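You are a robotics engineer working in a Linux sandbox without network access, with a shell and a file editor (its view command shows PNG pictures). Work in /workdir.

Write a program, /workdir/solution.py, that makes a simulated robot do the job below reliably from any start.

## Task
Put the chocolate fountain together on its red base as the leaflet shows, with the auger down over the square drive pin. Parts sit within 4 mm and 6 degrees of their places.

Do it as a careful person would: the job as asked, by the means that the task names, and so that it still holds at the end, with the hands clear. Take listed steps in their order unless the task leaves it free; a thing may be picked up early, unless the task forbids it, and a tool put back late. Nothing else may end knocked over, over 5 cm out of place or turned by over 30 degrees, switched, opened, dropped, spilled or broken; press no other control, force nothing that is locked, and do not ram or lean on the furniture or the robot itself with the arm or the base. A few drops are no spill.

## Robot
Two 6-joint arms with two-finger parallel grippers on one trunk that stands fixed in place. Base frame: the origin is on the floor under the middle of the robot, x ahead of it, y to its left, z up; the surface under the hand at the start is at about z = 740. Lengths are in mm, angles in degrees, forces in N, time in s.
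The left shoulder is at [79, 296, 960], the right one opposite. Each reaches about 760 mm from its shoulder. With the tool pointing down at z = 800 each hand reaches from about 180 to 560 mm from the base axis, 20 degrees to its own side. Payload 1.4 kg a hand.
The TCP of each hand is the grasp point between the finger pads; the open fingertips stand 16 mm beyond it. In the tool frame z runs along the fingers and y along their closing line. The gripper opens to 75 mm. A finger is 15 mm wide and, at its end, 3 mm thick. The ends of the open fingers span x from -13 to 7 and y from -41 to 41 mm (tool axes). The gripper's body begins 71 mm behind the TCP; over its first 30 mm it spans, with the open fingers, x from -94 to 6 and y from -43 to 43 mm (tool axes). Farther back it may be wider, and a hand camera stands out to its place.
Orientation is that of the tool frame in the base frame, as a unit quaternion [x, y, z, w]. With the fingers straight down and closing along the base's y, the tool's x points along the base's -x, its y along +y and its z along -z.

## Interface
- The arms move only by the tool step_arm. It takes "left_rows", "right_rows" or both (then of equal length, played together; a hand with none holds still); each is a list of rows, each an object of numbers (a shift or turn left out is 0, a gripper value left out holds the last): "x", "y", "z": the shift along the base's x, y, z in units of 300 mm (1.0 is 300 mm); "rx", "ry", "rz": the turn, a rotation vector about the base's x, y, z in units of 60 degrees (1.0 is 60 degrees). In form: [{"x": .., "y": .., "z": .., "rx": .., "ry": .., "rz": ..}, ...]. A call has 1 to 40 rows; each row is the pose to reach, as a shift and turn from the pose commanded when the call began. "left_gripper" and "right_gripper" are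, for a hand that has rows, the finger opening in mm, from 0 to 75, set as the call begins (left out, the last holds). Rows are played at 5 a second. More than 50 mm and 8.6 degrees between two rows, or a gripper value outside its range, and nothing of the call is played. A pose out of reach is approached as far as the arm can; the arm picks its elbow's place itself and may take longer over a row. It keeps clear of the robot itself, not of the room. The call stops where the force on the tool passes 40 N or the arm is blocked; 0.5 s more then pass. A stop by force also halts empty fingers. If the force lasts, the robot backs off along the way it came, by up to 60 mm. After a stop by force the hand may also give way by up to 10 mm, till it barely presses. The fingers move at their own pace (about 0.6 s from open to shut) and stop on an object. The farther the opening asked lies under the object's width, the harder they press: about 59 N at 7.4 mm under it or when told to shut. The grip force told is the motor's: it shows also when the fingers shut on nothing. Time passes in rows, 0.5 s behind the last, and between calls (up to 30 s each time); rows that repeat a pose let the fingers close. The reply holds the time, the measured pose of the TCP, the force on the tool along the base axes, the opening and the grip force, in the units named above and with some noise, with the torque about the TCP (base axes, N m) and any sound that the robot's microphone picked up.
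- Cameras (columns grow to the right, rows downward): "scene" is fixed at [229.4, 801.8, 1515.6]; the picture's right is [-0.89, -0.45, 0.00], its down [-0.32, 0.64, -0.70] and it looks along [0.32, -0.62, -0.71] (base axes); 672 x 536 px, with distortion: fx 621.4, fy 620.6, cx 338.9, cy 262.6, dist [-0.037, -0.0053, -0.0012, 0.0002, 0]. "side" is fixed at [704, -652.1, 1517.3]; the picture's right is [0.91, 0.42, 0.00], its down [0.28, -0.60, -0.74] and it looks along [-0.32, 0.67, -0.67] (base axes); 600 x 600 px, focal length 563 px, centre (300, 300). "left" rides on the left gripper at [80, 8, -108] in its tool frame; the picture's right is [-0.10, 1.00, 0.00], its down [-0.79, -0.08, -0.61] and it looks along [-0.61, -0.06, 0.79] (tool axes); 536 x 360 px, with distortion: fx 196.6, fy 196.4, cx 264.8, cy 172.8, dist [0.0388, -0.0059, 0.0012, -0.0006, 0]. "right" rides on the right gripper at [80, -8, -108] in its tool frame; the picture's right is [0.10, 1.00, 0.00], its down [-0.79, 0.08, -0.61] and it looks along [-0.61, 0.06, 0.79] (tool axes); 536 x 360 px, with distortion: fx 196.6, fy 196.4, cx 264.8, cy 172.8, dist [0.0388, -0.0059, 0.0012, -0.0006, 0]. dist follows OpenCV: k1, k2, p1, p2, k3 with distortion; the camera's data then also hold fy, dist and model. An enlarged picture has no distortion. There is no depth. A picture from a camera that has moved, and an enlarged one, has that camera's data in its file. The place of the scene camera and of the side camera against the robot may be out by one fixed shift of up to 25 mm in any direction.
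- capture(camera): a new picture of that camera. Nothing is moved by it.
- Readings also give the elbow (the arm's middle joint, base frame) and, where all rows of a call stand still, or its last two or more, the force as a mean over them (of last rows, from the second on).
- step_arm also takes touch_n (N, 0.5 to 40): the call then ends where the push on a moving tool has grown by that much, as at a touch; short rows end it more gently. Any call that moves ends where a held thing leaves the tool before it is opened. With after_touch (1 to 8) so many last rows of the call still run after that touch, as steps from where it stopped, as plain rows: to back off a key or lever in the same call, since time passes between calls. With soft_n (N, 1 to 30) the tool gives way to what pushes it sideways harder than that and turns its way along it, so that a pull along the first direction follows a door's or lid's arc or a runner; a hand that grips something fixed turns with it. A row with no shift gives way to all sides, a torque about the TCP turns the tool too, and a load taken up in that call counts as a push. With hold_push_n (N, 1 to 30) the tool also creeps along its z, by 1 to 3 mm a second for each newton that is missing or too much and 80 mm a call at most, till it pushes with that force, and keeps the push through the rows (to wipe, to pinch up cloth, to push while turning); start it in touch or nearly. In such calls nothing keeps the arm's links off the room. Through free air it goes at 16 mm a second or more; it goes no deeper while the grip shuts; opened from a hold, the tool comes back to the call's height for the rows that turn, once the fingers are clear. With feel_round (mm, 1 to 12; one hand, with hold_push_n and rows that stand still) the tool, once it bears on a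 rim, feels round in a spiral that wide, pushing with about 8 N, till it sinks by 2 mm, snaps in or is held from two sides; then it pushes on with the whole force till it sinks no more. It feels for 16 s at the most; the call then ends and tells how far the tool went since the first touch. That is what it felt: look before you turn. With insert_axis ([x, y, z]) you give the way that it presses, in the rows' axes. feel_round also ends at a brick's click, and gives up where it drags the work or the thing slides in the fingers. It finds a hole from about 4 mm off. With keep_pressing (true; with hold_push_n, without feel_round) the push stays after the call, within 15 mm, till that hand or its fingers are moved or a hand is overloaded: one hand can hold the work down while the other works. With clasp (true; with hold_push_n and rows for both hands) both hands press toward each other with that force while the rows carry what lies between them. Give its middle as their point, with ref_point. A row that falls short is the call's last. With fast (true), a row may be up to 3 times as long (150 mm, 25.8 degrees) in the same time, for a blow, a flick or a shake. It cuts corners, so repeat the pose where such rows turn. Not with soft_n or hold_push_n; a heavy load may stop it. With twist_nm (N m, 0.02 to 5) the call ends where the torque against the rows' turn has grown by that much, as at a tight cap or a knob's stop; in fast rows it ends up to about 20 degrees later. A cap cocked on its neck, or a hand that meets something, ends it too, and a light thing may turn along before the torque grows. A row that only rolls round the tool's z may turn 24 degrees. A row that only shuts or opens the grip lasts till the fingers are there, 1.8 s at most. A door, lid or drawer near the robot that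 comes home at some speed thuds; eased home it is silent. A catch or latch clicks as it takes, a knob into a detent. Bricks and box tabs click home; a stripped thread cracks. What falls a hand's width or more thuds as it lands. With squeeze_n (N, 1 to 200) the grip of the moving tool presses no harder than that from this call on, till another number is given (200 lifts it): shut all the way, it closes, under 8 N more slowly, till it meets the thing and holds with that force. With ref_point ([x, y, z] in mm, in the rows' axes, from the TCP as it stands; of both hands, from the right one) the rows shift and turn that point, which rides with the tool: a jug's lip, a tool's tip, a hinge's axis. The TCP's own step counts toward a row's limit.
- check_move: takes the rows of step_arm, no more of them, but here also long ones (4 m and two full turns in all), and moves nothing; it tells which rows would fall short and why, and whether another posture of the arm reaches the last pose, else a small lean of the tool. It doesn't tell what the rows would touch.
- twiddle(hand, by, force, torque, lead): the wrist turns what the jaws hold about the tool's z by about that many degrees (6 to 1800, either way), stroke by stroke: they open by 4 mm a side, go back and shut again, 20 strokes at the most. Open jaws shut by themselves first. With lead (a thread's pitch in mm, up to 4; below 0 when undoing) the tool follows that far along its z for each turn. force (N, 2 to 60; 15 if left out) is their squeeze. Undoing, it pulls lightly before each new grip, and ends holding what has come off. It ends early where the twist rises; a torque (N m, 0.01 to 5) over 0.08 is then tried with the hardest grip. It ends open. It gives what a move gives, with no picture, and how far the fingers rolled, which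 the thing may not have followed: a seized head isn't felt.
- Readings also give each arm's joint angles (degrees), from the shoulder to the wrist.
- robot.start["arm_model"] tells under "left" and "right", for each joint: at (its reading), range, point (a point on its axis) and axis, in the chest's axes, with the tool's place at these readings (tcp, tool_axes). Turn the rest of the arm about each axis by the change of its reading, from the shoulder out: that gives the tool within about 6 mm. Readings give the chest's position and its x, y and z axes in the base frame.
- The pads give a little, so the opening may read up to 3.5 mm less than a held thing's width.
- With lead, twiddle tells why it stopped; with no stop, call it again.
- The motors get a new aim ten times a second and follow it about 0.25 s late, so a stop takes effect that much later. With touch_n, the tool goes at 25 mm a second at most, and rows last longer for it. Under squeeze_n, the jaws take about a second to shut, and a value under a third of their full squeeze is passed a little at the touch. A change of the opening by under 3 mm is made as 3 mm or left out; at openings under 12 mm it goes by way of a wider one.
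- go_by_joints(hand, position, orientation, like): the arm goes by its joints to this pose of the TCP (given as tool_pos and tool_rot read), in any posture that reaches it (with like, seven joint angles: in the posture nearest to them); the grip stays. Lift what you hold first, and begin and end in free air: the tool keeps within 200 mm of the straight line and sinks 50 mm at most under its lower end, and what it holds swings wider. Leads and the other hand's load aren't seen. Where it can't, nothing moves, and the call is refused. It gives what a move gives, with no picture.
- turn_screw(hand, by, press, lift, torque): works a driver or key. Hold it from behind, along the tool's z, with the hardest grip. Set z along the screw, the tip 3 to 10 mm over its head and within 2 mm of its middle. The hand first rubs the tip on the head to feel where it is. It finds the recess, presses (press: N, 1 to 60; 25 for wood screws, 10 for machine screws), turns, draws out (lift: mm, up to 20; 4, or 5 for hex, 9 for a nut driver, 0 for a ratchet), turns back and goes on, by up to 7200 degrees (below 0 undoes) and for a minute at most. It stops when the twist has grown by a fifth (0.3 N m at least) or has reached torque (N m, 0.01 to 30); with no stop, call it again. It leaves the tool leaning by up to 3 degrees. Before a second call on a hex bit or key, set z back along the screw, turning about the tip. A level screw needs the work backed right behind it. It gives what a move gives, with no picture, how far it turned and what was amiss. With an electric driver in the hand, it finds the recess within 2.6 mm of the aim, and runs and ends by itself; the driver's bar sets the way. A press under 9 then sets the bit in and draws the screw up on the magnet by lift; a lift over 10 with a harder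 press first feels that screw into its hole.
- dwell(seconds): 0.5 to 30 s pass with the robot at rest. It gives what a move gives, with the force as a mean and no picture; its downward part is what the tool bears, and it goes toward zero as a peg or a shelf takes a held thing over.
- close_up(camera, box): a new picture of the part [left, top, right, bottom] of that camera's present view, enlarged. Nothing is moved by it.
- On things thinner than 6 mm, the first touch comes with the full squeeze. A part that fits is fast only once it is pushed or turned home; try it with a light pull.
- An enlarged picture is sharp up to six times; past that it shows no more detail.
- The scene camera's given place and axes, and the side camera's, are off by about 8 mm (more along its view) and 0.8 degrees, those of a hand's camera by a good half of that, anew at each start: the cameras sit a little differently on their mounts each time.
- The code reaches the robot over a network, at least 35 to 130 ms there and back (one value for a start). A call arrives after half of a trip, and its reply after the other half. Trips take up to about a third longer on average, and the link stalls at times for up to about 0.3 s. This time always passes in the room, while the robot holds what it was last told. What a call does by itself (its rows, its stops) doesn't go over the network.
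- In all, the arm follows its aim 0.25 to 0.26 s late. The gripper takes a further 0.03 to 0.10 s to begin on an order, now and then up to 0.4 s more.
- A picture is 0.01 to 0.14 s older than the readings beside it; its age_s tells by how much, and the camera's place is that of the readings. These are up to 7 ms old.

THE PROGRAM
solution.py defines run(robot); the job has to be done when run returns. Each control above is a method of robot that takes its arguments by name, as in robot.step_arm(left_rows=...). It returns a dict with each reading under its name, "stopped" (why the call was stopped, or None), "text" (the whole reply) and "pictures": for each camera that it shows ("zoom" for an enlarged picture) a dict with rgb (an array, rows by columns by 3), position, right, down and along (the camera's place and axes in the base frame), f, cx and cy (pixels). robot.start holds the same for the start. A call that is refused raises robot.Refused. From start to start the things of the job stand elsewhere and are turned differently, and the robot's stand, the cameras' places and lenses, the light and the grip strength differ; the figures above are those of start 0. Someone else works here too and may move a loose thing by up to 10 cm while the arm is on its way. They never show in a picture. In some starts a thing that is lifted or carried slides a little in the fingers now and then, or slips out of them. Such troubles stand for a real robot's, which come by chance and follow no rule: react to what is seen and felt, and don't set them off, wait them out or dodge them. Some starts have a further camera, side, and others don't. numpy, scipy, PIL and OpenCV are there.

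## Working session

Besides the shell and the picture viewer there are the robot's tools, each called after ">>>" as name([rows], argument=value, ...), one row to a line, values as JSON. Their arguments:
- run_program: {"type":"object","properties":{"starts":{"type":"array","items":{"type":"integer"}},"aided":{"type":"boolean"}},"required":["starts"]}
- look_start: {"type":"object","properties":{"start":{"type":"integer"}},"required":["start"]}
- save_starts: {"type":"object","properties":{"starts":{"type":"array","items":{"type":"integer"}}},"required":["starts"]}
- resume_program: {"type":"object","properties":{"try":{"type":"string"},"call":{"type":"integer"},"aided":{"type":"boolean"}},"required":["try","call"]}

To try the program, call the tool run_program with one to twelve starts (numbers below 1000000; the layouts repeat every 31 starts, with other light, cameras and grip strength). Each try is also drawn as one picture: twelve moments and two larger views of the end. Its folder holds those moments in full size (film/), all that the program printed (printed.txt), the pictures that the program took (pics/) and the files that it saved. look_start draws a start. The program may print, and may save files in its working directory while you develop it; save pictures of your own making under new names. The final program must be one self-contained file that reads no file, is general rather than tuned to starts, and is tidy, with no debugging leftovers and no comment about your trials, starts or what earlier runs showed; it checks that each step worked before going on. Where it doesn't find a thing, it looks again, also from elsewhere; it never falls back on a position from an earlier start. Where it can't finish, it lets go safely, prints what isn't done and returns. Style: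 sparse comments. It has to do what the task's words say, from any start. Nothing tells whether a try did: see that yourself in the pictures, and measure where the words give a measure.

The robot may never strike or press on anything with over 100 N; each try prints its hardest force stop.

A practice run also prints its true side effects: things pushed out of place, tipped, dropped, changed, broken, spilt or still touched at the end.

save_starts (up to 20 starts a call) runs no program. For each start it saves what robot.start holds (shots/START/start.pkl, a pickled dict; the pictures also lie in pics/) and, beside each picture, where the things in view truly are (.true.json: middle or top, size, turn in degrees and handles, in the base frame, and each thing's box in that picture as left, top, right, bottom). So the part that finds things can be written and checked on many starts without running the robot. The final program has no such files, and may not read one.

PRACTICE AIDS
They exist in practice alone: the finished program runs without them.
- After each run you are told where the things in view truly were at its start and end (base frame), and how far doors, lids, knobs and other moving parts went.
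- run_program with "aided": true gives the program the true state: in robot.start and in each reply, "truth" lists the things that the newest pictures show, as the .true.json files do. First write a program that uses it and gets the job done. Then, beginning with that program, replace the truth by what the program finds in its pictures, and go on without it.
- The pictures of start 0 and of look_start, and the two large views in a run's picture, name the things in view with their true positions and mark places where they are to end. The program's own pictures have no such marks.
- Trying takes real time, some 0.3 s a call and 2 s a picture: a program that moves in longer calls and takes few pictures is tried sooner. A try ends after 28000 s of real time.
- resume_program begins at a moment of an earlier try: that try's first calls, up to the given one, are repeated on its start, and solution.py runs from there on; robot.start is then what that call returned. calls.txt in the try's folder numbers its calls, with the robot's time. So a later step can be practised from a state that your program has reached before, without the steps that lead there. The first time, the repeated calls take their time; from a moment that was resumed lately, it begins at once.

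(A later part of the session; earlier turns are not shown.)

```bash
cd /workdir/dev; cat p1_shapes.py p2_vision.py
```

```text
"""Builds the chocolate fountain in the leaflet's order.

Outlines of the known parts are fitted to the cameras' pictures. One Kalman filter joins the fits: it holds the
places of the parts and the errors of the arms and cameras. Lengths are in mm, angles in radians.
"""
import copy
import functools
import itertools
from collections import Counter, namedtuple

import cv2
import numpy as np
from scipy.sparse.csgraph import dijkstra
from scipy.spatial import ConvexHull, cKDTree
from scipy.spatial.distance import cdist
from scipy.spatial.transform import Rotation

DEG = np.pi / 180
UP = np.array([0.0, 0.0, 1.0])
TABLE_Z = 740.0


def turn(vector):
    return cv2.Rodrigues(np.asarray(vector, float))[0]


def turn_vector(R):
    return Rotation.from_matrix(R).as_rotvec()


def length(v):
    return np.linalg.norm(v, axis=-1)


def unit(v):
    return v / np.maximum(length(v), 1e-12)[..., None]


def skew(v):
    return np.array([[0, -v[2], v[1]], [v[2], 0, -v[0]], [-v[1], v[0], 0]])


def wrap(angle, period=2 * np.pi):
    return (angle + period / 2) % period - period / 2


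def righting(axis, goal=UP):
    """The least turn that takes axis to goal, as a rotation vector."""
    normal = np.cross(axis, goal)
    return unit(normal) * np.arctan2(length(normal), axis @ goal)


# ---------------------------------------------------------------- shapes

class Lathe:
    """A solid of revolution, from its section (radius, height, is a crease), counter-clockwise."""
    period = 0.0

    def __init__(self, *section):
        section = np.array(section, float)
        self.line, self.crease = section[:, :2], section[:, 2] > 0
        self.run = np.roll(self.line, -1, 0) - self.line
        self.normal = unit(self.run[:, ::-1] * [1, -1])
        self.radius, self.height = self.line.max(0)
        self.middle = UP * self.height / 2
        self.size = np.hypot(self.radius, self.height / 2)
        air = cv2.fillPoly(np.ones((300, 180), np.uint8), [np.int32(np.round(self.line + [0, 70]))], 0)
        self.gaps = cv2.distanceTransform(air, cv2.DIST_L2, cv2.DIST_MASK_PRECISE)

    def distance(self, points):
        r, z = np.hypot(points[..., 0], points[..., 1]) + 0.5, points[..., 2] + 70.5
        return self.gaps[np.clip(z, 0, 299).astype(int), np.minimum(r, 179).astype(int)]

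    def balls(self):
        """Small balls strewn over the surface."""
        heights = np.linspace(0, self.height, 2 + int(self.height / 20))
        section = [(np.flatnonzero(self.gaps[int(z) + 70] == 0).max(), z) for z in heights]
        a = np.linspace(0, 2 * np.pi, 8 + int(self.radius / 6), endpoint=False)
        return np.array([(r * np.cos(b), r * np.sin(b), z, 2) for r, z in section for b in a])

    def candidates(self, eye, step):
        away, bearing = max(np.hypot(*eye[:2]), 1e-6), np.arctan2(eye[1], eye[0])
        found = []
        for i, (r, z) in enumerate(self.line):
            if r > 0:
                count = max(8, int(2 * np.pi * r / step))
                a = (np.arange(count) + 0.5) * 2 * np.pi / count
                pair = self.normal[[i, i - 1]]
                if not self.crease[i]:
                    facing = pair[:, :1] * (away * np.cos(a) - r) + pair[:, 1:] * (eye[2] - z)
                    a = a[facing[0] * facing[1] < 0]
                c, s, n = np.cos(a + bearing), np.sin(a + bearing), unit(pair.sum(0))
                found.append(np.array([r * c, r * s, z + 0 * c, -s, c, 0 * c, n[0] * c, n[0] * s, n[1] + 0 * c]).T)
            nr, nz = self.normal[i]
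            graze = (r - nz * (eye[2] - z) / nr) / away if nr > 0.05 else 1
            if abs(graze) < 1:
                count = max(1, int(length(self.run[i]) / step))
                rz = self.line[i] + (np.arange(count)[:, None] + 0.5) / count * self.run[i]
                for a in bearing + np.arccos(graze) * np.array([1, -1]):
                    spoke = np.array([[np.cos(a), np.sin(a), 0], UP])
                    rest = np.r_[unit(self.run[i]) @ spoke, self.normal[i] @ spoke]
                    found.append(np.hstack([rz @ spoke, np.tile(rest, (count, 1))]))
        return np.vstack(found)

    def edges(self, eye, step):
        """Points and tangents of the creases and outlines that are seen from eye."""
        found = self.candidates(eye, step)
        found = found[~self.hides(found[:, :3] + 0.25 * found[:, 6:], eye)]
        return found[:, :3], found[:, 3:6]

    def hides(self, points, eye):
        ray, far = unit(eye - points), length(eye - points)[:, None]
        rise = np.where(np.abs(self.run[:, 1]) < 0.01, 0.01, self.run[:, 1])
        slope = self.run[:, 0] / rise
        r0, r1 = self.line[:, 0] + slope * (points[:, 2:] - self.line[:, 1]), slope * ray[:, 2:]
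        a = (ray[:, :2] ** 2).sum(1, keepdims=True) - r1 ** 2
        b = (points[:, :2] * ray[:, :2]).sum(1, keepdims=True) - r0 * r1
        square = b * b - a * ((points[:, :2] ** 2).sum(1, keepdims=True) - r0 ** 2)
        root, a = np.sqrt(np.maximum(square, 0)), np.where(np.abs(a) < 1e-12, 1e-12, a)
        hit = np.zeros(len(points), bool)
        for t in ((-b - root) / a, (-b + root) / a):
            along = (points[:, 2:] + t * ray[:, 2:] - self.line[:, 1]) / rise
            hit |= ((square > 0) & (t > 0.05) & (t < far) & (along >= 0) & (along <= 1)).any(1)
        return hit


class Auger(Lathe):
    """A shaft with a right-handed flight that starts on the x axis, square to the socket."""
    period = 2 * np.pi
    PITCH, FIRST, LAST = 28.0, 26.0, 138.0

    def __init__(self):
        super().__init__((0, 0, 0), (8.5, 0, 1), (8.5, 21, 1), (5, 24, 0), (5, 142, 0), (3, 146, 1), (0, 146, 0))
        self.radius = 13.2

    def flight(self, z):
        return np.interp(z, [124, self.LAST], [self.radius, 6.5])

    def candidates(self, eye, step):
        z = np.arange(self.FIRST, self.LAST, step * self.PITCH / 88)
        a = 2 * np.pi * (z - self.FIRST) / self.PITCH
        spoke = np.c_[np.cos(a), np.sin(a), 0 * a]
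        rim = spoke * self.flight(z)[:, None] + z[:, None] * UP
        tangent = unit(np.gradient(rim, axis=0))
        flights = [np.hstack([rim + side * UP, tangent, spoke + side * UP]) for side in (1, -1)]
        return np.vstack([super().candidates(eye, step)] + flights)

    def hides(self, points, eye):
        ray = unit(eye - points)
        near = np.maximum(-(points[:, :2] * ray[:, :2]).sum(1) / np.maximum(1 - ray[:, 2] ** 2, 1e-3) - 22, 0)
        path = points[:, None] + ray[:, None] * (near[:, None] + np.arange(0.4, 44, 0.8))[..., None]
        x, y, z = np.moveaxis(path, -1, 0)
        over = wrap(z - self.FIRST - np.arctan2(y, x) * self.PITCH / (2 * np.pi), self.PITCH)
        inside = (np.abs(over) < 1) & (np.hypot(x, y) < self.flight(z - over)) & (z > self.FIRST) & (z < self.LAST)
        return super().hides(points, eye) | inside.any(1)


class Block:
    """A convex solid, from its corners."""

    def __init__(self, corners, period=2 * np.pi):
        self.corners, self.period = np.array(corners, float), period
        hull = ConvexHull(self.corners)
        self.planes = hull.equations
        self.middle = self.corners.mean(0)
        self.size = length(self.corners - self.middle).max()
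        self.creases = [(np.delete(face, k), [i, j]) for i, face in enumerate(hull.simplices)
                        for k, j in enumerate(hull.neighbors[i])
                        if i < j and self.planes[i, :3] @ self.planes[j, :3] < 0.99]

    def distance(self, points):
        return (points @ self.planes[:, :3].T + self.planes[:, 3]).max(-1)

    def edges(self, eye, step):
        facing = self.planes @ np.r_[eye, 1] > 0
        return strokes([self.corners[ends] for ends, faces in self.creases if facing[faces].any()], step)

    def hides(self, points, eye):
        start, end = points @ self.planes[:, :3].T + self.planes[:, 3], self.planes @ np.r_[eye, 1]
        cross = start / np.where(np.abs(start - end) < 1e-9, 1e-9, start - end)
        enter, leave = np.where(start > end, cross, 0).max(1), np.where(start <= end, cross, 1).min(1)
        return np.maximum(enter, 0) < np.minimum(leave, 1)


class Wire:
    """Bare line segments."""
    period = 2 * np.pi

    def __init__(self, segments):
        self.segments = np.array(segments, float)
        self.middle = self.segments.mean((0, 1))
        self.size = length(self.segments - self.middle).max()

    def edges(self, eye, step):
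        return strokes(self.segments, step)


def strokes(segments, step):
    points, tangents = [np.zeros((0, 3))], [np.zeros((0, 3))]
    for a, b in segments:
        count = max(1, int(length(b - a) / step))
        points.append(a + (np.arange(count)[:, None] + 0.5) / count * (b - a))
        tangents.append(np.tile(unit(b - a), (count, 1)))
    return np.vstack(points), np.vstack(tangents)


def box(xs, ys, zs):
    return list(itertools.product(xs, ys, zs))


SHAPES = {
    'base': Lathe((0, 0, 0), (79.8, 0, 1), (80, 6.3, 1), (78.9, 6.3, 0), (78.9, 48.2, 0), (75.9, 57, 0), (73.1, 64.5, 0),
                  (71.3, 67.1, 0), (68, 69.5, 0), (8, 69.5, 1), (8, 90.8, 1), (6.8, 91.9, 1), (0, 91.9, 0)),
    'pin': Block(box((-3.5, 3.5), (-3.5, 3.5), (92, 106)) + box((-1.8, 1.8), (-1.8, 1.8), (110,)), np.pi / 2),
    'bowl': Lathe((8.4, 0, 1), (73, 0, 0), (76.9, 1, 0), (80.2, 5.5, 0), (96.7, 37.6, 0), (100.85, 38.45, 1),
                  (100.9, 40, 1), (94.3, 40, 1), (79, 7, 0), (75, 4, 0), (14.1, 4, 1), (14.1, 14.6, 0), (12, 18, 1),
                  (8.4, 18, 1)),
    'auger': Auger(),
    'long tube': Lathe((14.7, 0, 1), (18, 0, 1), (18, 57, 1), (22, 60, 1), (22, 62, 1), (18, 62, 1), (18, 103, 1),
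                       (16.5, 105, 1), (14.7, 105, 1)),
    'large tier': Lathe((67, 0, 0), (70, 0, 1), (65.6, 6.9, 0), (57.7, 14.7, 0), (48, 20.5, 0), (36.6, 24.4, 0),
                        (22, 26, 1), (22, 40, 1), (18.5, 40, 1), (18.5, 23.6, 1), (47, 18, 0)),
    'short tube': Lathe((18.5, 0, 1), (22, 0, 1), (22, 16, 1), (18, 18, 1), (18, 37, 1), (22, 40, 1), (22, 42, 1),
                        (18, 42, 1), (18, 74, 1), (16.5, 76, 1), (14.7, 76, 1), (14.7, 14, 1), (18.5, 14, 1)),
    'small tier': Lathe((47, 0, 0), (50, 0, 1), (47.1, 6.4, 0), (42.9, 12.2, 0), (37.4, 17.1, 0), (30.8, 20.5, 0),
                        (22, 22, 1), (22, 36, 1), (18.5, 36, 1), (18.5, 19.8, 1), (36, 15, 0)),
    'crown': Lathe((18.5, 0, 1), (22, 0, 1), (22, 14, 0), (28, 22, 0), (28, 31, 1), (24.9, 31, 1), (24.9, 24, 1),
                   (14.7, 16, 1), (14.7, 12, 1), (18.5, 12, 1)),
    'peg block': Block(box((-35, 35), (-35, 35), (0, 12)), np.pi / 2),
    'leaflet': Block(box((-96, -94), (-210, 210), (8,)) + box((55.5, 57.5), (-210, 210), (263,))),
}
SOLIDS = {
    **SHAPES,
    'base': Lathe((0, 0, 0), (82, 0, 0), (82, 55, 0), (70, 70, 0), (8, 70, 0), (8, 110, 0), (0, 110, 0)),
    'auger': Lathe((0, 0, 0), (13.2, 0, 0), (13.2, 128, 0), (4, 146, 0), (0, 146, 0)),
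    'peg block': Block(box((-35, 35), (-35, 35), (0, 12)) + box((-4, 4), (-4, 4), (30,))),
    'leaflet': Block(box((-98, 98), (-210, 210), (0,)) + box((52, 98), (-210, 210), (266,))),
}


# ---------------------------------------------------------------- pictures

class View:
    """A picture without distortion. Poses here are in its camera's frame: x right, y down, z ahead."""

    def __init__(self, picture):
        rgb = np.ascontiguousarray(picture['rgb'])
        self.f, self.centre = picture['f'], np.array([picture['cx'], picture['cy']]) - 0.5
        self.size = np.array(rgb.shape[1::-1])
        if picture.get('dist') is not None:
            lens = np.array([[self.f, 0, self.centre[0]], [0, picture['fy'], self.centre[1]], [0, 0, 1]])
            plain = np.array([[self.f, 0, self.centre[0]], [0, self.f, self.centre[1]], [0, 0, 1]])
            maps = cv2.initUndistortRectifyMap(lens, np.array(picture['dist'], float), None, plain,
                                               rgb.shape[1::-1], cv2.CV_32FC1)
            rgb = cv2.remap(rgb, *maps, cv2.INTER_CUBIC, borderMode=cv2.BORDER_REPLICATE)
        self.rgb = rgb
        self.image = cv2.GaussianBlur(rgb.astype(np.float32), (0, 0), 0.7)
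        self.grain = 1.5 * np.median(length(self.image[::3, 2::3][:, :-1] - self.image[::3, :-2:3][:, :-1])) / 3.5
        u, _, vt = np.linalg.svd(np.array([picture['right'], picture['down'], picture['along']]).T)
        self.R, self.p = u @ vt, np.array(picture['position'], float)
        self.cache = {}

    def pixels(self, points):
        return points[..., :2] / np.maximum(points[..., 2:], 1.0) * self.f + self.centre

    def shows(self, points, border=3):
        uv = self.pixels(points)
        return (points[..., 2] > 15) & (uv > border).all(-1) & (uv < self.size - 1 - border).all(-1)

    def normals(self, points, tangents):
        return unit(self.pixels(points + 0.01 * tangents) - self.pixels(points))[..., ::-1] * [1, -1]

    def redness(self, points):
        x, y = np.round(self.pixels(points[self.shows(points)])).astype(int).T
        colours = self.image[y, x] + 3
        return np.percentile((colours[:, 0] - colours[:, 2]) / colours.sum(1), 70) if len(x) else 0.0

    def responses(self, shrink):
        """For eight directions, how much each pixel stands out as an edge across that direction."""
        if shrink not in self.cache:
            image = cv2.resize(self.image, None, fx=1 / shrink, fy=1 / shrink, interpolation=cv2.INTER_AREA)
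            gx, gy = cv2.Sobel(image, -1, 1, 0) / 8, cv2.Sobel(image, -1, 0, 1) / 8
            xx, xy, yy = (gx * gx).mean(2), (gx * gy).mean(2), (gy * gy).mean(2)
            maps = []
            for a in np.arange(8) * np.pi / 8:
                c, s = float(np.cos(a)), float(np.sin(a))
                across = np.maximum(xx * c * c + 2 * xy * c * s + yy * s * s, 0)
                edge = np.maximum(np.sqrt(across) - 1.3 * np.sqrt(np.maximum(xx + yy - across, 0)), 0)
                edge = edge / (edge + np.float32(2 + self.grain))
                maps.append(cv2.GaussianBlur(edge, (0, 0), 0.8) - cv2.GaussianBlur(edge, (0, 0), 6))
            self.cache[shrink] = np.array(maps)
        return self.cache[shrink]

    def crossings(self, uv, normals, reach):
        """Offsets and strengths of the edges met along each normal."""
        steps = np.arange(-reach - 1, reach + 1.01, 0.5)
        line = 0
        for side in (-1.5, 0, 1.5):
            at = (uv + side * normals[:, ::-1] * [1, -1])[:, None] + steps[:, None] * normals[:, None]
            line = line + cv2.remap(self.image, at.astype(np.float32), None, cv2.INTER_LINEAR,
                                    borderMode=cv2.BORDER_REPLICATE)
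        slope = length(line[:, 2:] - line[:, :-2]) / (3 * np.sqrt(3))
        a, b, c = slope[:, :-2], slope[:, 1:-1], slope[:, 2:]
        peak = (b > a) & (b >= c)
        return steps[2:-2] + 0.25 * (a - c) / np.where(peak, a - 2 * b + c, -1), np.where(peak, b, 0)


def direction_bins(normals):
    return np.round(np.arctan2(normals[..., 1], normals[..., 0]) * 8 / np.pi).astype(int) % 8


def hidden(points, screens):
    """Which points (camera frame) lie behind one of the screens: (shape, R, t) or an array of balls."""
    out, ray, far = np.zeros(len(points), bool), unit(points), length(points)
    for screen in screens:
        balls = screen if isinstance(screen, np.ndarray) else \
            np.r_[screen[1] @ screen[0].middle + screen[2], screen[0].size][None]
        along = np.clip(ray @ balls[:, :3].T, 0, far[:, None])
        near = (length(along[..., None] * ray[:, None] - balls[:, :3]) < balls[:, 3]).any(1) & ~out
        if near.any() and not isinstance(screen, np.ndarray):
            shape, R, t = screen
            near[near] = shape.hides((points[near] - t) @ R, -t @ R)
        out |= near
    return out


def outline(view, shape, R, t, screens, spacing):
    """The shape's visible edge points and tangents, in its own frame, about spacing pixels apart."""
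    distance = max(length(R @ shape.middle + t), 60)
    points, tangents = shape.edges(-t @ R, spacing * distance / view.f)
    keep = view.shows(points @ R.T + t)
    keep[keep] = ~hidden(points[keep] @ R.T + t, screens)
    return points[keep], tangents[keep]


def shifted(shape, R, t, step):
    """The pose after a shift of the shape's middle and a turn about it."""
    turned = turn(step[3:]) @ R
    return turned, t + step[:3] + (R - turned) @ shape.middle


def difference(shape, R, t, R0, t0):
    return np.r_[t - t0 + (R - R0) @ shape.middle, turn_vector(R @ R0.T)]


def edge_rates(view, points, normals, middle):
    """Pixels that each edge point moves along its normal, per shift and turn about the middle."""
    pull = np.c_[normals, -(normals * points[:, :2]).sum(1) / points[:, 2]] * view.f / points[:, 2:]
    return np.c_[pull, np.cross(points - middle, pull)]


def guesses(view, shape, R, t, spread, screens, count):
    """Searches the poses within the covariance spread. Gives the best few as (score, R, t)."""
    points, tangents = outline(view, shape, R, t, screens, 4)
    if len(points) < 12:
        return []
    middle, seen = R @ shape.middle + t, points @ R.T + t
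    shrink = int(np.clip(np.ptp(view.pixels(seen), axis=0).max() / 130 + 0.5, 1, 3))
    pick = np.unique(np.linspace(0, len(points) - 1, 150).astype(int))
    points, tangents, seen = points[pick], tangents[pick], seen[pick]
    normals = view.normals(seen, tangents @ R.T)
    slide = np.array([edge_rates(view, seen, 0 * normals + axis, middle).mean(0) for axis in np.eye(2)]) / shrink
    warp = edge_rates(view, seen, normals, middle) / shrink - normals @ slide
    values, vectors = np.linalg.eigh(spread)
    root = vectors * np.sqrt(np.maximum(values, 0))
    values, axes = np.linalg.eigh(root.T @ warp.T @ warp @ root / len(warp))
    sigmas, axes = np.sqrt(np.maximum(values, 1e-9)), root @ axes
    pitch = 1.0
    while np.prod(2 * (2.6 * sigmas / pitch).astype(int) + 1.0) > 500:
        pitch *= 1.15
    reach = (2.6 * sigmas / pitch).astype(int)
    grid = np.array(list(itertools.product(*[np.arange(-n, n + 1) * pitch / s for n, s in zip(reach, sigmas)])))
    rest = slide @ (axes * np.where(reach > 0, pitch / sigmas / 2, 1))
    play = rest @ rest.T + 2 * np.eye(2)
    wx, wy = np.minimum(3.2 * np.sqrt(np.diag(play)), 70).astype(int)
    offsets = np.stack(np.meshgrid(np.arange(-wx, wx + 1), np.arange(-wy, wy + 1)), -1)
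    penalty = 0.004 * ((offsets @ np.linalg.inv(play)) * offsets).sum(-1)
    maps = np.pad(view.responses(shrink), ((0, 0), (2 * wy + 1,) * 2, (2 * wx + 1,) * 2))
    windows = np.lib.stride_tricks.sliding_window_view(maps, penalty.shape, (1, 2))
    found = []
    for u in grid[length(grid) < 3.2]:
        R1, t1 = shifted(shape, R, t, axes @ u)
        seen = points @ R1.T + t1
        x, y = np.round((view.pixels(seen) + 0.5) / shrink - 0.5).astype(int).T + [[wx + 1], [wy + 1]]
        score = windows[direction_bins(view.normals(seen, tangents @ R1.T)), np.clip(y, 0, windows.shape[1] - 1),
                        np.clip(x, 0, windows.shape[2] - 1)].mean(0) - penalty
        best = np.unravel_index(score.argmax(), score.shape)
        t1 = t1 + np.r_[offsets[best] * shrink * seen[:, 2].mean() / view.f, 0]
        found.append((score[best] - 0.004 * u @ u, R1, t1, view.pixels(points @ R1.T + t1)))
    chosen = []
    for guess in sorted(found, key=lambda g: -g[0]):
        if all(length(guess[3] - other[3]).mean() > 2 * shrink for other in chosen):
            chosen.append(guess)
        if len(chosen) == count:
            break
    return [guess[:3] for guess in chosen]


class Fit:
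    """A pose drawn onto the picture's edges, with its information and how much of the outline supports it."""

    def __init__(self, view, shape, R, t, prior, screens, widths=(5, 4, 3, 2.5, 2, 1.6, 1.2, 1, 0.8, 0.8, 0.8)):
        self.R, self.t, self.support, self.count, self.merit, self.strain = R, t, 0.0, 0, -np.inf, 0.0
        R0, t0, spread = prior
        firmness = np.linalg.inv(spread + np.diag([0.3 ** 2] * 3 + [(0.15 * DEG) ** 2] * 3))
        faint = 1.2 + 1.5 * view.grain
        for k, width in enumerate(widths):
            if k % 3 == 0:
                points, tangents = outline(view, shape, self.R, self.t, screens, 3.5)
                if len(points) < 12:
                    return
            seen = points @ self.R.T + self.t
            uv, normals = view.pixels(seen), view.normals(seen, tangents @ self.R.T)
            if k % 3 == 0:
                alone = self.apart(uv, normals)
            offsets, strengths = view.crossings(uv, normals, int(3 * width + 3))
            clear = strengths ** 2 / (strengths ** 2 + faint ** 2)
            best = np.arange(len(uv)), (clear * strengths ** 0.5 * np.exp(-0.5 * (offsets / width) ** 2)).argmax(1)
            miss = offsets[best]
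            weight = 2 * alone * clear[best] / (1 + (miss / (0.8 * width)) ** 2) ** 2
            rates = edge_rates(view, seen, normals, self.R @ shape.middle + self.t)
            self.information, pull = rates.T @ (rates * weight[:, None]), rates.T @ (weight * miss)
            away = difference(shape, self.R, self.t, R0, t0)
            step = np.linalg.solve(self.information + firmness, pull - firmness @ away)
            self.R, self.t = shifted(shape, self.R, self.t, step)
            self.pull = pull - self.information @ step
        near = [(clear * np.exp(-0.5 * ((offsets - d) / 0.7) ** 2)).max(1) for d in (0, -3.5, 3.5)]
        self.count = len(uv)
        self.support = np.average(near[0] - 0.5 * np.minimum(near[1], near[2]), weights=alone)
        self.strain = np.sqrt(away @ firmness @ away)
        self.merit = self.support * self.count / (self.count + 25) - 0.004 * self.strain ** 2

    @staticmethod
    def apart(uv, normals):
        """Low weights for edges so close together that the picture merges them."""
        pairs = cKDTree(uv).query_pairs(3.2, output_type='ndarray')
        i, j = pairs.T
        gap = np.abs(((uv[i] - uv[j]) * unit(normals[i] + normals[j] * np.sign(
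            (normals[i] * normals[j]).sum(1, keepdims=True)))).sum(1))
        weight = np.ones(len(uv))
        weight[pairs[(gap > 0.5) & (gap < 2.6)].ravel()] = 0.25
        return weight


def locate(view, shape, R, t, spread, screens, any_spin=False):
    """The best fit of the shape around the expected pose, or None."""
    priors = [(R, t, spread)]
    if any_spin and shape.period:
        count = max(6, int(shape.period / (30 * DEG)))
        spin = np.r_[0, 0, 0, R[:, 2]] * shape.period / count / 2
        priors = [(R @ turn(UP * shape.period * k / count), t, spread + np.outer(spin, spin)) for k in range(count)]
    starts = [(guess, prior) for prior in priors for guess in guesses(view, shape, *prior, screens, 4)]
    starts = sorted(starts, key=lambda s: -s[0][0])[:4 if len(priors) == 1 else 6]
    fits = [Fit(view, shape, *guess[1:], prior, screens) for guess, prior in starts
            if guess[0] > 0.6 * starts[0][0][0]]
    return max(fits, key=lambda fit: fit.merit, default=None)


def scan(view, camera, shape, xs, ys, z, screens, turns):
    """Edge scores of the shape standing at each (x, y): the best over the turns, and which turn that is."""
    Rc, pc = camera
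    score = np.zeros((len(xs), len(ys)), np.float32)
    which = np.zeros(score.shape, int)
    feet = (np.stack(np.broadcast_arrays(xs[:, None], ys, z), -1) - pc) @ Rc
    middles = feet + (turns[0] @ shape.middle) @ Rc
    visible = view.shows(middles, 0)
    visible[visible] = ~hidden(middles[visible], screens)
    cell = max(8, int(0.13 * np.median(length(feet)) / (xs[1] - xs[0])))
    for i, j in itertools.product(range(0, len(xs), cell), range(0, len(ys), cell)):
        part = np.s_[i:i + cell, j:j + cell]
        if not visible[part].any():
            continue
        foot = feet[part][visible[part]]
        t = foot.mean(0)
        scale = view.f / length(t)
        shrink = int(np.clip(scale * (xs[1] - xs[0]) / 2 + 0.5, 1, 4))
        maps, scores = view.responses(shrink), []
        for R in turns:
            R = Rc.T @ R
            points, tangents = shape.edges(-t @ R, 2.5 * shrink / scale)
            pick = np.unique(np.linspace(0, len(points) - 1, 110).astype(int))
            points, tangents = points[pick] @ R.T, tangents[pick] @ R.T
            seen = (foot[:, None] + points).astype(np.float32)
            x, y = (((seen[..., k] / np.maximum(seen[..., 2], 1) * view.f + float(view.centre[k]) + 0.5)
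                     / shrink).astype(int) for k in range(2))
            inside = (x >= 1) & (x < maps.shape[2] - 1) & (y >= 1) & (y < maps.shape[1] - 1)
            at = (direction_bins(view.normals(points + t, tangents)) * maps.shape[1] + y) * maps.shape[2] + x
            scores.append((maps.ravel()[at * inside] * inside).sum(1) / (len(points) + 10))
        score[part][visible[part]], which[part][visible[part]] = np.max(scores, 0), np.argmax(scores, 0)
    return score, which
```

```bash
cd /workdir/dev; cat p3_robot.py p4_belief.py
```

```text
# ---------------------------------------------------------------- the arms

HANDS = ('left', 'right')
SIDE = {'left': 1, 'right': -1}
MOUNT = {hand: np.array([60.0, 300.0 * SIDE[hand], 960.0]) for hand in HANDS}
WRIST = np.array([-44.0, 0.0, -166.5])
UPPER_ARM, FOREARM, WRIST_LINK = 264.0, 252.2, 73.9
JOINT_LIMITS = np.array([(-125, 125), (-60, 118), (34, 175), (-88, 88), (-88, 88), (-118, 118)]) * DEG
WIDE_OPEN = 75.0
CAMERA_AT = np.array([80.0, 0.0, -108.0])
STAND = [Block(box((-110, 172), (-430, 430), (790, 847))), Block(box((-76, -28), (-24, 24), (847, 1700)))]

FINGER_EDGE = np.array([(-39, 1.4, -24), (-17.6, 0.3, 2.7), (-7.6, 0.1, 12.5), (-3, 0, 15.2), (6.5, 0.3, 16),
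                        (6.5, 2.5, 16), (6, 2.8, 15.4), (6.2, 7.5, -11.2), (6.8, 22.5, -47.6)])
FINGER_ROOT = np.array([(7, 22.5, -62), (7, 0, -62), (-62, 0, -50), (-90, 0, -62), (-90, 12, -66)])
FINGER_BALLS = np.array([(0, 1.5, 9, 7.5), (-4, 3, -4, 11), (-2, 7, -22, 10), (-20, 4, -18, 12), (-2, 12, -44, 13),
                         (-25, 7, -42, 15), (-48, 5, -46, 14), (-76, 5, -60, 15)])
PALM = Block(box((-94, 6), (-48, 48), (-101, -60)))
PALM_BALLS = np.array([(x, y, -78, 19) for x in (-11, -44, -77) for y in (-30, 0, 30)]
                      + [(-44, 0, z, 34) for z in (-105, -135, -165)] + [(-85, 0, -95, 20)])
CAMERA_BALLS = np.array([(x, 0, -132 + x / 7, 9) for x in range(0, 75, 14)] + [(87, 8, -118, 20)])


def frame(R=np.eye(3), t=0.0):
    T = np.zeros(np.broadcast_shapes(np.shape(R)[:-2], np.shape(t)[:-1]) + (4, 4))
    T[..., :3, :3], T[..., :3, 3], T[..., 3, 3] = R, t, 1
    return T


def split(T):
    return T[..., :3, :3], T[..., :3, 3]


def moved(T, shift):
    return frame(T[..., :3, :3], T[..., :3, 3] + shift)


def carry(T, points):
    return points @ np.swapaxes(T[..., :3, :3], -1, -2) + T[..., None, :3, 3]


def carry_balls(T, balls):
    centres = carry(T, balls[..., :3])
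    return np.concatenate([centres, np.broadcast_to(balls[..., 3:], centres.shape[:-1] + (1,))], -1)


def dot(a, b):
    return (a * b).sum(-1)


def aim(bearing, tilt):
    """Tool axes with the fingers tilted from straight down towards the bearing and closing level."""
    bearing, tilt = np.broadcast_arrays(bearing, tilt)
    y = np.stack([-np.sin(bearing), np.cos(bearing), 0 * bearing], -1)
    z = np.stack([np.sin(tilt) * np.cos(bearing), np.sin(tilt) * np.sin(bearing), -np.cos(tilt)], -1)
    return np.stack([np.cross(y, z), y, z], -1)


def bearing_from(origin, points):
    return np.arctan2(points[..., 1] - origin[1], points[..., 0] - origin[0])


def on_both_fingers(points, opening):
    return [(points + np.eye(points.shape[1])[1] * opening / 2) * np.r_[1, side, 1, 1][:points.shape[1]]
            for side in (1, -1)]


def finger_wire(opening):
    return Wire([pair for edge in on_both_fingers(FINGER_EDGE, opening) for pair in zip(edge, edge[1:])])


@functools.lru_cache
def hand_blocks(opening):
    pieces = (FINGER_EDGE[1:-1], np.vstack([FINGER_EDGE[[0, 1, -2]], (6.5, 0, -11)]),
              np.vstack([FINGER_EDGE[[0, -2, -1]], (6.5, 0, -11), FINGER_ROOT]))
    return [Block(corners) for piece in pieces for corners in on_both_fingers(piece, opening)] + [PALM]


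def hand_balls(hand):
    return np.vstack([PALM_BALLS, CAMERA_BALLS * [1, SIDE[hand], 1, 1]])


def finger_balls(opening):
    return np.vstack(on_both_fingers(FINGER_BALLS, opening))


class Posture:
    """The elbow-up posture of an arm for one tool pose or many, as the motors read them."""

    def __init__(self, hand, T):
        self.hand, self.T = hand, T
        R, tcp = split(T)
        self.wrist = tcp + R @ WRIST
        out = unit((self.wrist - MOUNT[hand]) * [1, 1, 0])
        self.side = np.cross(UP, out)
        swing = dot(R[..., 2], self.side)
        link = unit(R[..., 2] - swing[..., None] * self.side)
        self.hinge = np.cross(self.side, link)
        self.shoulder, self.knuckle = MOUNT[hand] + 20 * out, self.wrist - WRIST_LINK * link

        def lean(v):
            return np.arctan2(dot(v, out), v[..., 2])

        far = length(self.knuckle - self.shoulder)
        upper = lean(self.knuckle - self.shoulder) - np.arccos(
            np.clip((UPPER_ARM ** 2 + far ** 2 - FOREARM ** 2) / (2 * UPPER_ARM * far), -1, 1))
        self.elbow = self.shoulder + UPPER_ARM * (np.sin(upper)[..., None] * out + np.cos(upper)[..., None] * UP)
        bend = wrap(lean(self.knuckle - self.elbow) - upper) + 13.76 * DEG
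        self.angles = np.stack([bearing_from(MOUNT[hand], self.wrist), upper, bend, wrap(lean(link) - upper - bend),
                                np.arcsin(np.clip(swing, -1, 1)),
                                np.arctan2(dot(self.hinge, R[..., 1]), dot(self.hinge, R[..., 0]))], -1)
        self.slack = np.minimum(self.angles - JOINT_LIMITS[:, 0], JOINT_LIMITS[:, 1] - self.angles).min(-1)
        self.slack = np.where(length((self.wrist - MOUNT[hand])[..., :2]) < 110, -1, self.slack)

    def screws(self):
        """Shift and turn of the tool, along its own axes, per turn of each joint."""
        R, tcp = split(self.T)
        axes = np.array([UP, self.side, self.side, self.side, self.hinge, R[:, 2]])
        points = np.array([MOUNT[self.hand], self.shoulder, self.elbow, self.knuckle, self.wrist, self.wrist])
        return np.hstack([np.cross(axes, tcp - points) @ R, axes @ R]).T

    def balls(self):
        balls = [(self.wrist - along * self.hinge, 36) for along in (48, 72)]
        balls += [(self.knuckle + share * (self.wrist - self.knuckle), 42) for share in (0, 0.5)]
        ahead = unit(self.knuckle - self.elbow)
        corner = self.elbow + 14 * ahead + 58 * np.cross(ahead, self.side)
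        for a, b in ((self.shoulder, self.elbow), (self.elbow, self.knuckle), (corner, self.knuckle)):
            balls += [(a + share * (b - a), 47) for share in np.arange(6) / 6]
        return np.stack([np.concatenate([c, np.full(c.shape[:-1] + (1,), r)], -1) for c, r in balls], -2)


# ---------------------------------------------------------------- the filter

def inverse(T):
    return np.linalg.inv(T)


def adjoint(T):
    R, t = split(T)
    return np.block([[R, skew(t) @ R], [0 * R, R]])


def doubt(shift, degrees):
    """A covariance from standard deviations of shift and turn."""
    return np.diag(np.r_[np.ones(3) * shift, np.ones(3) * degrees * DEG] ** 2)


def narrowed(spread, rates, sigma):
    """The covariance once rates @ state is known to within sigma."""
    cross = spread @ rates.T
    return spread - cross @ np.linalg.solve(rates @ cross + sigma ** 2 * np.eye(len(rates)), cross.T)


class Belief:
    """A Kalman filter over a tree of frames. A frame's error is a shift and a turn along its own axes."""

    def __init__(self):
        self.parent, self.nominal, self.basis, self.slot = {}, {}, {}, {}
        self.x, self.P = np.zeros(0), np.zeros((0, 0))

    def put(self, name, parent, pose, spread):
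        if name not in self.slot:
            self.slot[name] = slice(len(self.x), len(self.x) + 6)
            self.x, self.P = np.pad(self.x, (0, 6)), np.pad(self.P, (0, 6))
        slot = self.slot[name]
        self.parent[name], self.nominal[name], self.basis[name] = parent, pose, np.eye(6)
        self.x[slot] = self.P[slot] = self.P[:, slot] = 0
        self.loosen(name, spread)

    def loosen(self, name, spread):
        self.P[self.slot[name], self.slot[name]] += spread

    def spin(self, name, angle):
        """Turns the frame about its z axis, and leaves that turn in doubt."""
        slot, R = self.slot[name], turn(UP * angle)
        back = adjoint(frame(R.T))
        self.nominal[name] = self.nominal[name] @ frame(R)
        self.x[slot], self.P[slot] = back @ self.x[slot], back @ self.P[slot]
        self.P[:, slot] = self.P[:, slot] @ back.T
        self.loosen(name, doubt(0, (0, 0, 8)))

    def local(self, name):
        error = self.basis[name] @ self.x[self.slot[name]]
        return self.nominal[name] @ frame(turn(error[3:]), error[:3])

    def pose(self, name):
        return np.eye(4) if name is None else self.pose(self.parent[name]) @ self.local(name)

    def rates(self, name):
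        rates = np.zeros((6, len(self.x)))
        while name is not None:
            rates[:, self.slot[name]] = adjoint(self.pose(name)) @ self.basis[name]
            name = self.parent[name]
        return rates

    def relative(self, viewer, name, point):
        """The frame as the viewer has it, and how a point of it shifts and turns with the state."""
        A, B = self.pose(viewer), self.pose(name)
        at = frame(A[:3, :3], B[:3, :3] @ point + B[:3, 3])
        return inverse(A) @ B, adjoint(inverse(at)) @ (self.rates(name) - self.rates(viewer))

    def expect(self, viewer, name, point):
        T, rates = self.relative(viewer, name, point)
        return T, rates @ self.P @ rates.T

    def fuse(self, camera, name, shape, fit, focal):
        middle = fit.R @ shape.middle + fit.t
        pixel = length(middle) / focal
        floor = doubt(0.12 + 0.15 * pixel, 0.15 + (0.06 + 0.15 * pixel) / shape.size / DEG)
        floor[:3, :3] += np.outer(middle, middle) * (0.001 + (0.1 + 0.2 * pixel) / shape.size) ** 2
        soften = np.linalg.inv(np.eye(6) + fit.information @ floor)
        firmness, start = soften @ fit.information, self.x.copy()
        for _ in range(3):
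            T, rates = self.relative(camera, name, shape.middle)
            pull = soften @ fit.pull + firmness @ (difference(shape, fit.R, fit.t, *split(T)) + rates @ (self.x - start))
            gain = self.P @ rates.T @ np.linalg.inv(np.eye(6) + firmness @ rates @ self.P @ rates.T)
            self.x = start + gain @ pull
        self.P = self.P - gain @ firmness @ rates @ self.P
        self.P = (self.P + self.P.T) / 2
```

```bash
cd /workdir/dev; cat p5_plan.py
```

```text
# ---------------------------------------------------------------- planning

# tips: height of the fingertips on the part; width: across the grip; tilts: least, best and most tilt of the hand;
# support: what it sits on; seat, mouth, over: height of its foot above the table when it sits, when the close fit
# begins, and when it just clears the fountain
Part = namedtuple('Part', 'tips width tilts support seat mouth over')
PARTS = {
    'bowl': Part(5.8, 28, (15, 30, 40), 'base', 70, 92, 110),
    'auger': Part(62, 26, (45, 55, 88), 'pin', 92, 110, 110),
    'long tube': Part(65, 36, (45, 52, 80), 'bowl', 74, 92, 238),
    'large tier': Part(28, 44, (40, 50, 60), 'long tube', 114, 155.4, 238),
    'short tube': Part(45, 36, (35, 48, 70), 'long tube', 165, 179, 238),
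    'small tier': Part(24, 44, (30, 45, 60), 'short tube', 189, 221.2, 241),
    'crown': Part(12, 56, (30, 45, 55), 'short tube', 229, 241, 241),
}
TIP = np.array([6.5, 0, 16])
WAYS_IN = ((60, 50), (25, 70), (80, 20))
HOVER = 35
Plan = namedtuple('Plan', 'score hand grip standoff')
NO_PLAN = Plan(-np.inf, None, None, None)


class Space:
    """What one arm has to keep clear of. Tool poses are true ones; error leads from the read pose to them.

    Up to the height unknown above the table, there may be things whose places aren't known.
    """

    def __init__(self, hand, error, things, others=None, unknown=0):
        self.hand, self.things, self.others, self.unknown = hand, things, others, unknown
        self.undo = inverse(error)

    def among(self, things):
        other = copy.copy(self)
        other.things = things
        return other

    def without(self, *names):
        return self.among({name: T for name, T in self.things.items() if name not in names})

    def gap(self, balls, table=True):
        centres, radii = balls[..., :3], balls[..., 3]
        low = centres[..., 2] - radii - TABLE_Z * table
        gaps = np.maximum(low - self.unknown, np.minimum(low, 16)) + radii
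        for solid in STAND:
            gaps = np.minimum(gaps, solid.distance(centres))
        for name, T in self.things.items():
            local = (centres - T[:3, 3]) @ T[:3, :3]
            gaps = np.minimum(gaps, SOLIDS[name].distance(local))
            if name == 'leaflet':
                gaps = np.minimum(gaps, 110 - local[..., 0])
        if self.others is not None:
            apart = cdist(centres.reshape(-1, 3), self.others[:, :3]) - self.others[:, 3]
            gaps = np.minimum(gaps, apart.min(1).reshape(gaps.shape) - 15)
        return (gaps - radii).min(-1)

    def posture(self, T):
        return Posture(self.hand, T @ self.undo)

    def balls(self, T, extra=None):
        balls = hand_balls(self.hand) if extra is None else np.vstack([hand_balls(self.hand), extra])
        posture = self.posture(T)
        arm = carry_balls(frame(t=carry(T, WRIST[None])[..., 0, :] - posture.wrist), posture.balls())
        return np.concatenate([carry_balls(T, balls), arm], -2)

    def check(self, T, extra=None):
        """The least gap to anything, and the joints' room to their limits in degrees."""
        return self.gap(self.balls(T, extra)), self.posture(T).slack / DEG


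def about_z(angles):
    angles = np.asarray(angles)
    return Rotation.from_rotvec(angles.reshape(-1, 1) * UP).as_matrix().reshape(angles.shape + (3, 3))


def grips(name, spins, tilts):
    """Tool poses in the part's frame, with the part's axis across the ends of the finger pads."""
    R = aim(spins, tilts)
    tip, ahead = R @ TIP, np.cross(R[..., 1], UP)
    beyond = np.interp(tilts, [0, 45 * DEG], [-5, 2.5]) - dot(tip, ahead)
    return frame(R, (PARTS[name].tips - tip[..., 2:]) * UP + beyond[..., None] * ahead)


def backed_off(T, back, up):
    return moved(T, up * UP - back * unit(np.cross(T[..., :3, 1], UP)))


def comfort(gap, slack):
    """Zero for a roomy pose, lower for a tight one, minus infinity for one that can't be had."""
    score = -(np.maximum(28 - gap, 0) / 10) ** 2 - (np.maximum(20 - slack, 0) / 10) ** 2
    return np.where((gap > 6) & (slack > 1), score, -np.inf)


def strain(space, T):
    angles = space.posture(T).angles
    return (angles[..., 4] / (35 * DEG)) ** 2 + (angles[..., 5] / (90 * DEG)) ** 2


def seat_scores(space, foot, rise, T):
    """Rates tool poses T that hold a part at foot, for the way down by rise and the retreat."""
    scores = np.full(T.shape[:-2], -np.inf)
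    keep = space.posture(T).slack > 0
    if keep.any():
        T = T[keep]
        poses = np.stack([T, moved(T, UP * rise / 2), moved(T, UP * rise), backed_off(T, *WAYS_IN[1])])
        gap, slack = space.check(poses)
        under = [name for name, pose in space.things.items() if length(pose[:2, 3] - foot[:2]) < 15]
        gap = np.minimum(gap, space.without(*under).gap(carry_balls(poses, finger_balls(WIDE_OPEN)), False))
        scores[keep] = comfort(gap.min(0), slack.min(0)) - strain(space, T)
    return scores


class Grips:
    """The grips that one hand can take on a part where it stands, with their scores."""

    def __init__(self, space, name, least_tilt):
        self.space, self.name, self.pose = space.without(name), name, space.things[name]
        _, best, most = PARTS[name].tilts
        self.tilts = np.arange(least_tilt, most + 1, 4) * DEG
        self.grips = grips(name, np.arange(0, 360, 7.5)[:, None] * DEG, self.tilts)
        self.scores = np.full(self.grips.shape[:2] + (len(WAYS_IN),), -np.inf)
        keep = space.posture(self.pose @ self.grips).slack > 0
        T, fingers = self.pose @ self.grips[keep], finger_balls(WIDE_OPEN)
        for k, (back, up) in enumerate(WAYS_IN if keep.any() else ()):
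            poses = np.stack([T, moved(T, HOVER * UP), backed_off(T, back / 2, up / 2), backed_off(T, back, up)])
            gap, slack = space.check(poses)
            gap = np.minimum(gap, self.space.gap(carry_balls(poses, fingers), False) + 3)
            gap[-1] = np.minimum(gap[-1], space.gap(carry_balls(poses[-1], fingers)) + 5)
            self.scores[keep, k] = comfort(gap.min(0), slack.min(0)) - strain(space, T) - 0.2 * k
        self.scores -= (((self.tilts / DEG - best) / 25) ** 2)[:, None]

    def best(self, foot, rise):
        """The best of them for bringing the part down at foot."""
        if not np.isfinite(self.scores).any():
            return NO_PLAN
        if self.name == 'auger':
            pin = self.space.things.get('pin', np.eye(4))[:3, :3]
            there = np.max([seat_scores(self.space, foot, rise, frame(pin @ quarter, foot) @ self.grips)
                            for quarter in about_z(np.arange(4) * np.pi / 2)], 0)
        else:
            there = seat_scores(self.space, foot, rise, moved(self.grips[::2], foot)).max(0)
        scores = self.scores + there[..., None]
        i, j, k = np.unravel_index(scores.argmax(), scores.shape)
        return Plan(scores.max(), self.space.hand, self.grips[i, j], WAYS_IN[k])


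def plan_fitting(spaces, things, name):
    """The best hand and grip to take the part to the fountain, once those before it are there."""
    part, base = PARTS[name], things['base'][:3, 3]
    earlier = itertools.takewhile(lambda other: other != name, PARTS)
    things = {**things, **{other: frame(t=base + UP * PARTS[other].seat) for other in earlier}}
    return max((Grips(space.among(things), name, part.tilts[0]).best(base + UP * part.seat, part.over - part.seat + HOVER)
                for space in spaces), key=lambda plan: plan.score)


def free_spots(spaces, things, name, corners):
    """Free places on the table between the corners, with scores for their room and for fitting the part from there."""
    grid = np.array(box(np.arange(200, 800, 40), np.arange(-350, 650, 40), [TABLE_Z]))
    sides = ConvexHull(corners).equations
    grid = grid[(grid[:, :2] @ sides[:, :2].T + sides[:, 2]).max(1) < 0]
    grid = np.vstack([grid, np.c_[corners, np.full(len(corners), TABLE_Z)]])
    gaps = spaces[0].among(things).without(name).gap(carry_balls(frame(t=grid), SOLIDS[name].balls()), False)
    spots = []
    for spot, gap in zip(grid[gaps > 18], gaps[gaps > 18]):
        onward = plan_fitting(spaces, {**things, name: frame(t=spot)}, name).score if 'base' in things else 0
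        spots.append((spot, max(onward, -30) - (max(45 - gap, 0) / 15) ** 2))
    return spots


def plan_relay(spaces, things, name, spots):
    """The best grip to move the part to one of the spots. Its score is that of the harder of the two carries."""
    best, options = NO_PLAN, [Grips(space.among(things), name, 14) for space in spaces]
    for spot, onward in sorted(spots, key=lambda s: -s[1]):
        for option in options if onward > best.score else ():
            plan = option.best(spot, HOVER)
            best = max(best, plan._replace(score=min(plan.score, onward)), key=lambda p: p.score)
    return best


def sweep(hand, start, goal, pace):
    """Poses from start to goal, swinging round the arm's first joint."""
    a, b = bearing_from(MOUNT[hand], np.array([start, goal])[:, :3, 3])
    A, B = (frame(turn(-UP * angle)) @ moved(T, -MOUNT[hand]) for angle, T in ((a, start), (b, goal)))
    shift, twist = B[:3, 3] - A[:3, 3], turn_vector(B[:3, :3] @ A[:3, :3].T)
    far = np.hypot(length(shift), (b - a) * max(A[0, 3], B[0, 3]))
    count = int(max(far / pace, (abs(b - a) + length(twist)) / (5.5 * DEG))) + 1
    share = np.arange(1, count + 1)[:, None] / count
    return frame(about_z(a + share[:, 0] * (b - a)), MOUNT[hand]) @ frame(
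        Rotation.from_rotvec(share * twist).as_matrix() @ A[:3, :3], A[:3, 3] + share * shift)


def waypoints(hand, ends):
    """Tool poses above the two ends and nearer to the arm, then some strewn round the ends at random."""
    bearings, radii = bearing_from(MOUNT[hand], ends[:, :3, 3]), length((ends[:, :3, 3] - MOUNT[hand])[:, :2])
    axes, heights = about_z(-bearings) @ ends[:, :3, :3], ends[:, 2, 3] - MOUNT[hand][2]
    poses = [frame(turn(UP * bearings[k]), MOUNT[hand]) @ frame(axes[posed], [reach, 0, heights.max() + rise])
             for k in (0, 1) for posed in (k, 1 - k) for rise in (0, 45, 90, 140, 200, 270)
             for reach in {radii[k], max(radii.min() - 90, 260), max(radii.min() - 200, 260)}]
    random = np.random.default_rng(0)
    for T, size in itertools.product(ends, np.geomspace(25, 140, 60)):
        shift = random.normal(size=3) * size
        poses.append(frame(turn(random.normal(size=3) * size / 9 * DEG) @ T[:3, :3],
                           T[:3, 3] + [*shift[:2], abs(shift[2]) + size / 2]))
    return np.array(poses)


def plan_route(space, start, goal, extra, pace):
    """A short and roomy way between two tool poses, or None. Legs are checked once a shortest way uses them."""
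    def toll(gap, slack):
        return (np.maximum(45 - gap, 0) / 10) ** 2 + (np.maximum(10 - slack, 0) / 4) ** 2

    nodes = np.concatenate([[start, goal], waypoints(space.hand, np.array([start, goal]))])
    gaps, slacks = space.check(nodes, extra)
    keep = (gaps > 17) & (slacks > 4) | (np.arange(len(nodes)) < 2)
    nodes, gaps, slacks = nodes[keep], gaps[keep], slacks[keep]
    costs = cdist(nodes[:, :3, 3], nodes[:, :3, 3]) / pace + toll(gaps, slacks) + 2
    legs, checked = {}, np.full(costs.shape, np.inf)
    while True:
        total, before = dijkstra(costs if len(legs) < 600 else checked, indices=0, return_predecessors=True)
        if not np.isfinite(total[1]):
            return None
        way = [(before[1], 1)]
        while way[0][0]:
            way.insert(0, (before[way[0][0]], way[0][0]))
        if all(leg in legs for leg in way):
            return np.concatenate([legs[leg] for leg in way])
        for i, j in set(way) - set(legs):
            legs[i, j] = sweep(space.hand, nodes[i], nodes[j], pace)
            gap, slack = space.check(legs[i, j], extra)
            free = gap.min() > min(17, gaps[i], gaps[j]) - 2 and slack.min() > min(3, slacks[i], slacks[j]) - 1
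            costs[i, j] = checked[i, j] = len(gap) + toll(gap, slack).sum() + 2 if free else np.inf


def lookouts(space, point, distance, elevation, room):
    """Tool poses that have the point in the free half of the hand camera's picture, the best first."""
    ahead = bearing_from(MOUNT[space.hand], point)
    swing, far, pitch = (values.ravel() for values in np.meshgrid(
        np.arange(-75, 76, 15), distance * np.array([0.8, 1, 1.2, 1.45, 1.8]), elevation + np.arange(-10, 31, 10)))
    bearing = ahead + swing * DEG
    R = aim(bearing, np.maximum(70 - pitch, 8) * DEG)
    T = frame(R, point - far[:, None] * aim(bearing, (90 - pitch) * DEG)[..., 2] - R @ CAMERA_AT)
    gap, slack = space.check(T, finger_balls(WIDE_OPEN))
    cost = (swing / 50) ** 2 + (np.log(far / distance) / 0.3) ** 2 + ((pitch - elevation) / 20) ** 2
    return [T[k] for k in np.argsort(cost) if gap[k] > room and slack[k] > 8]
```

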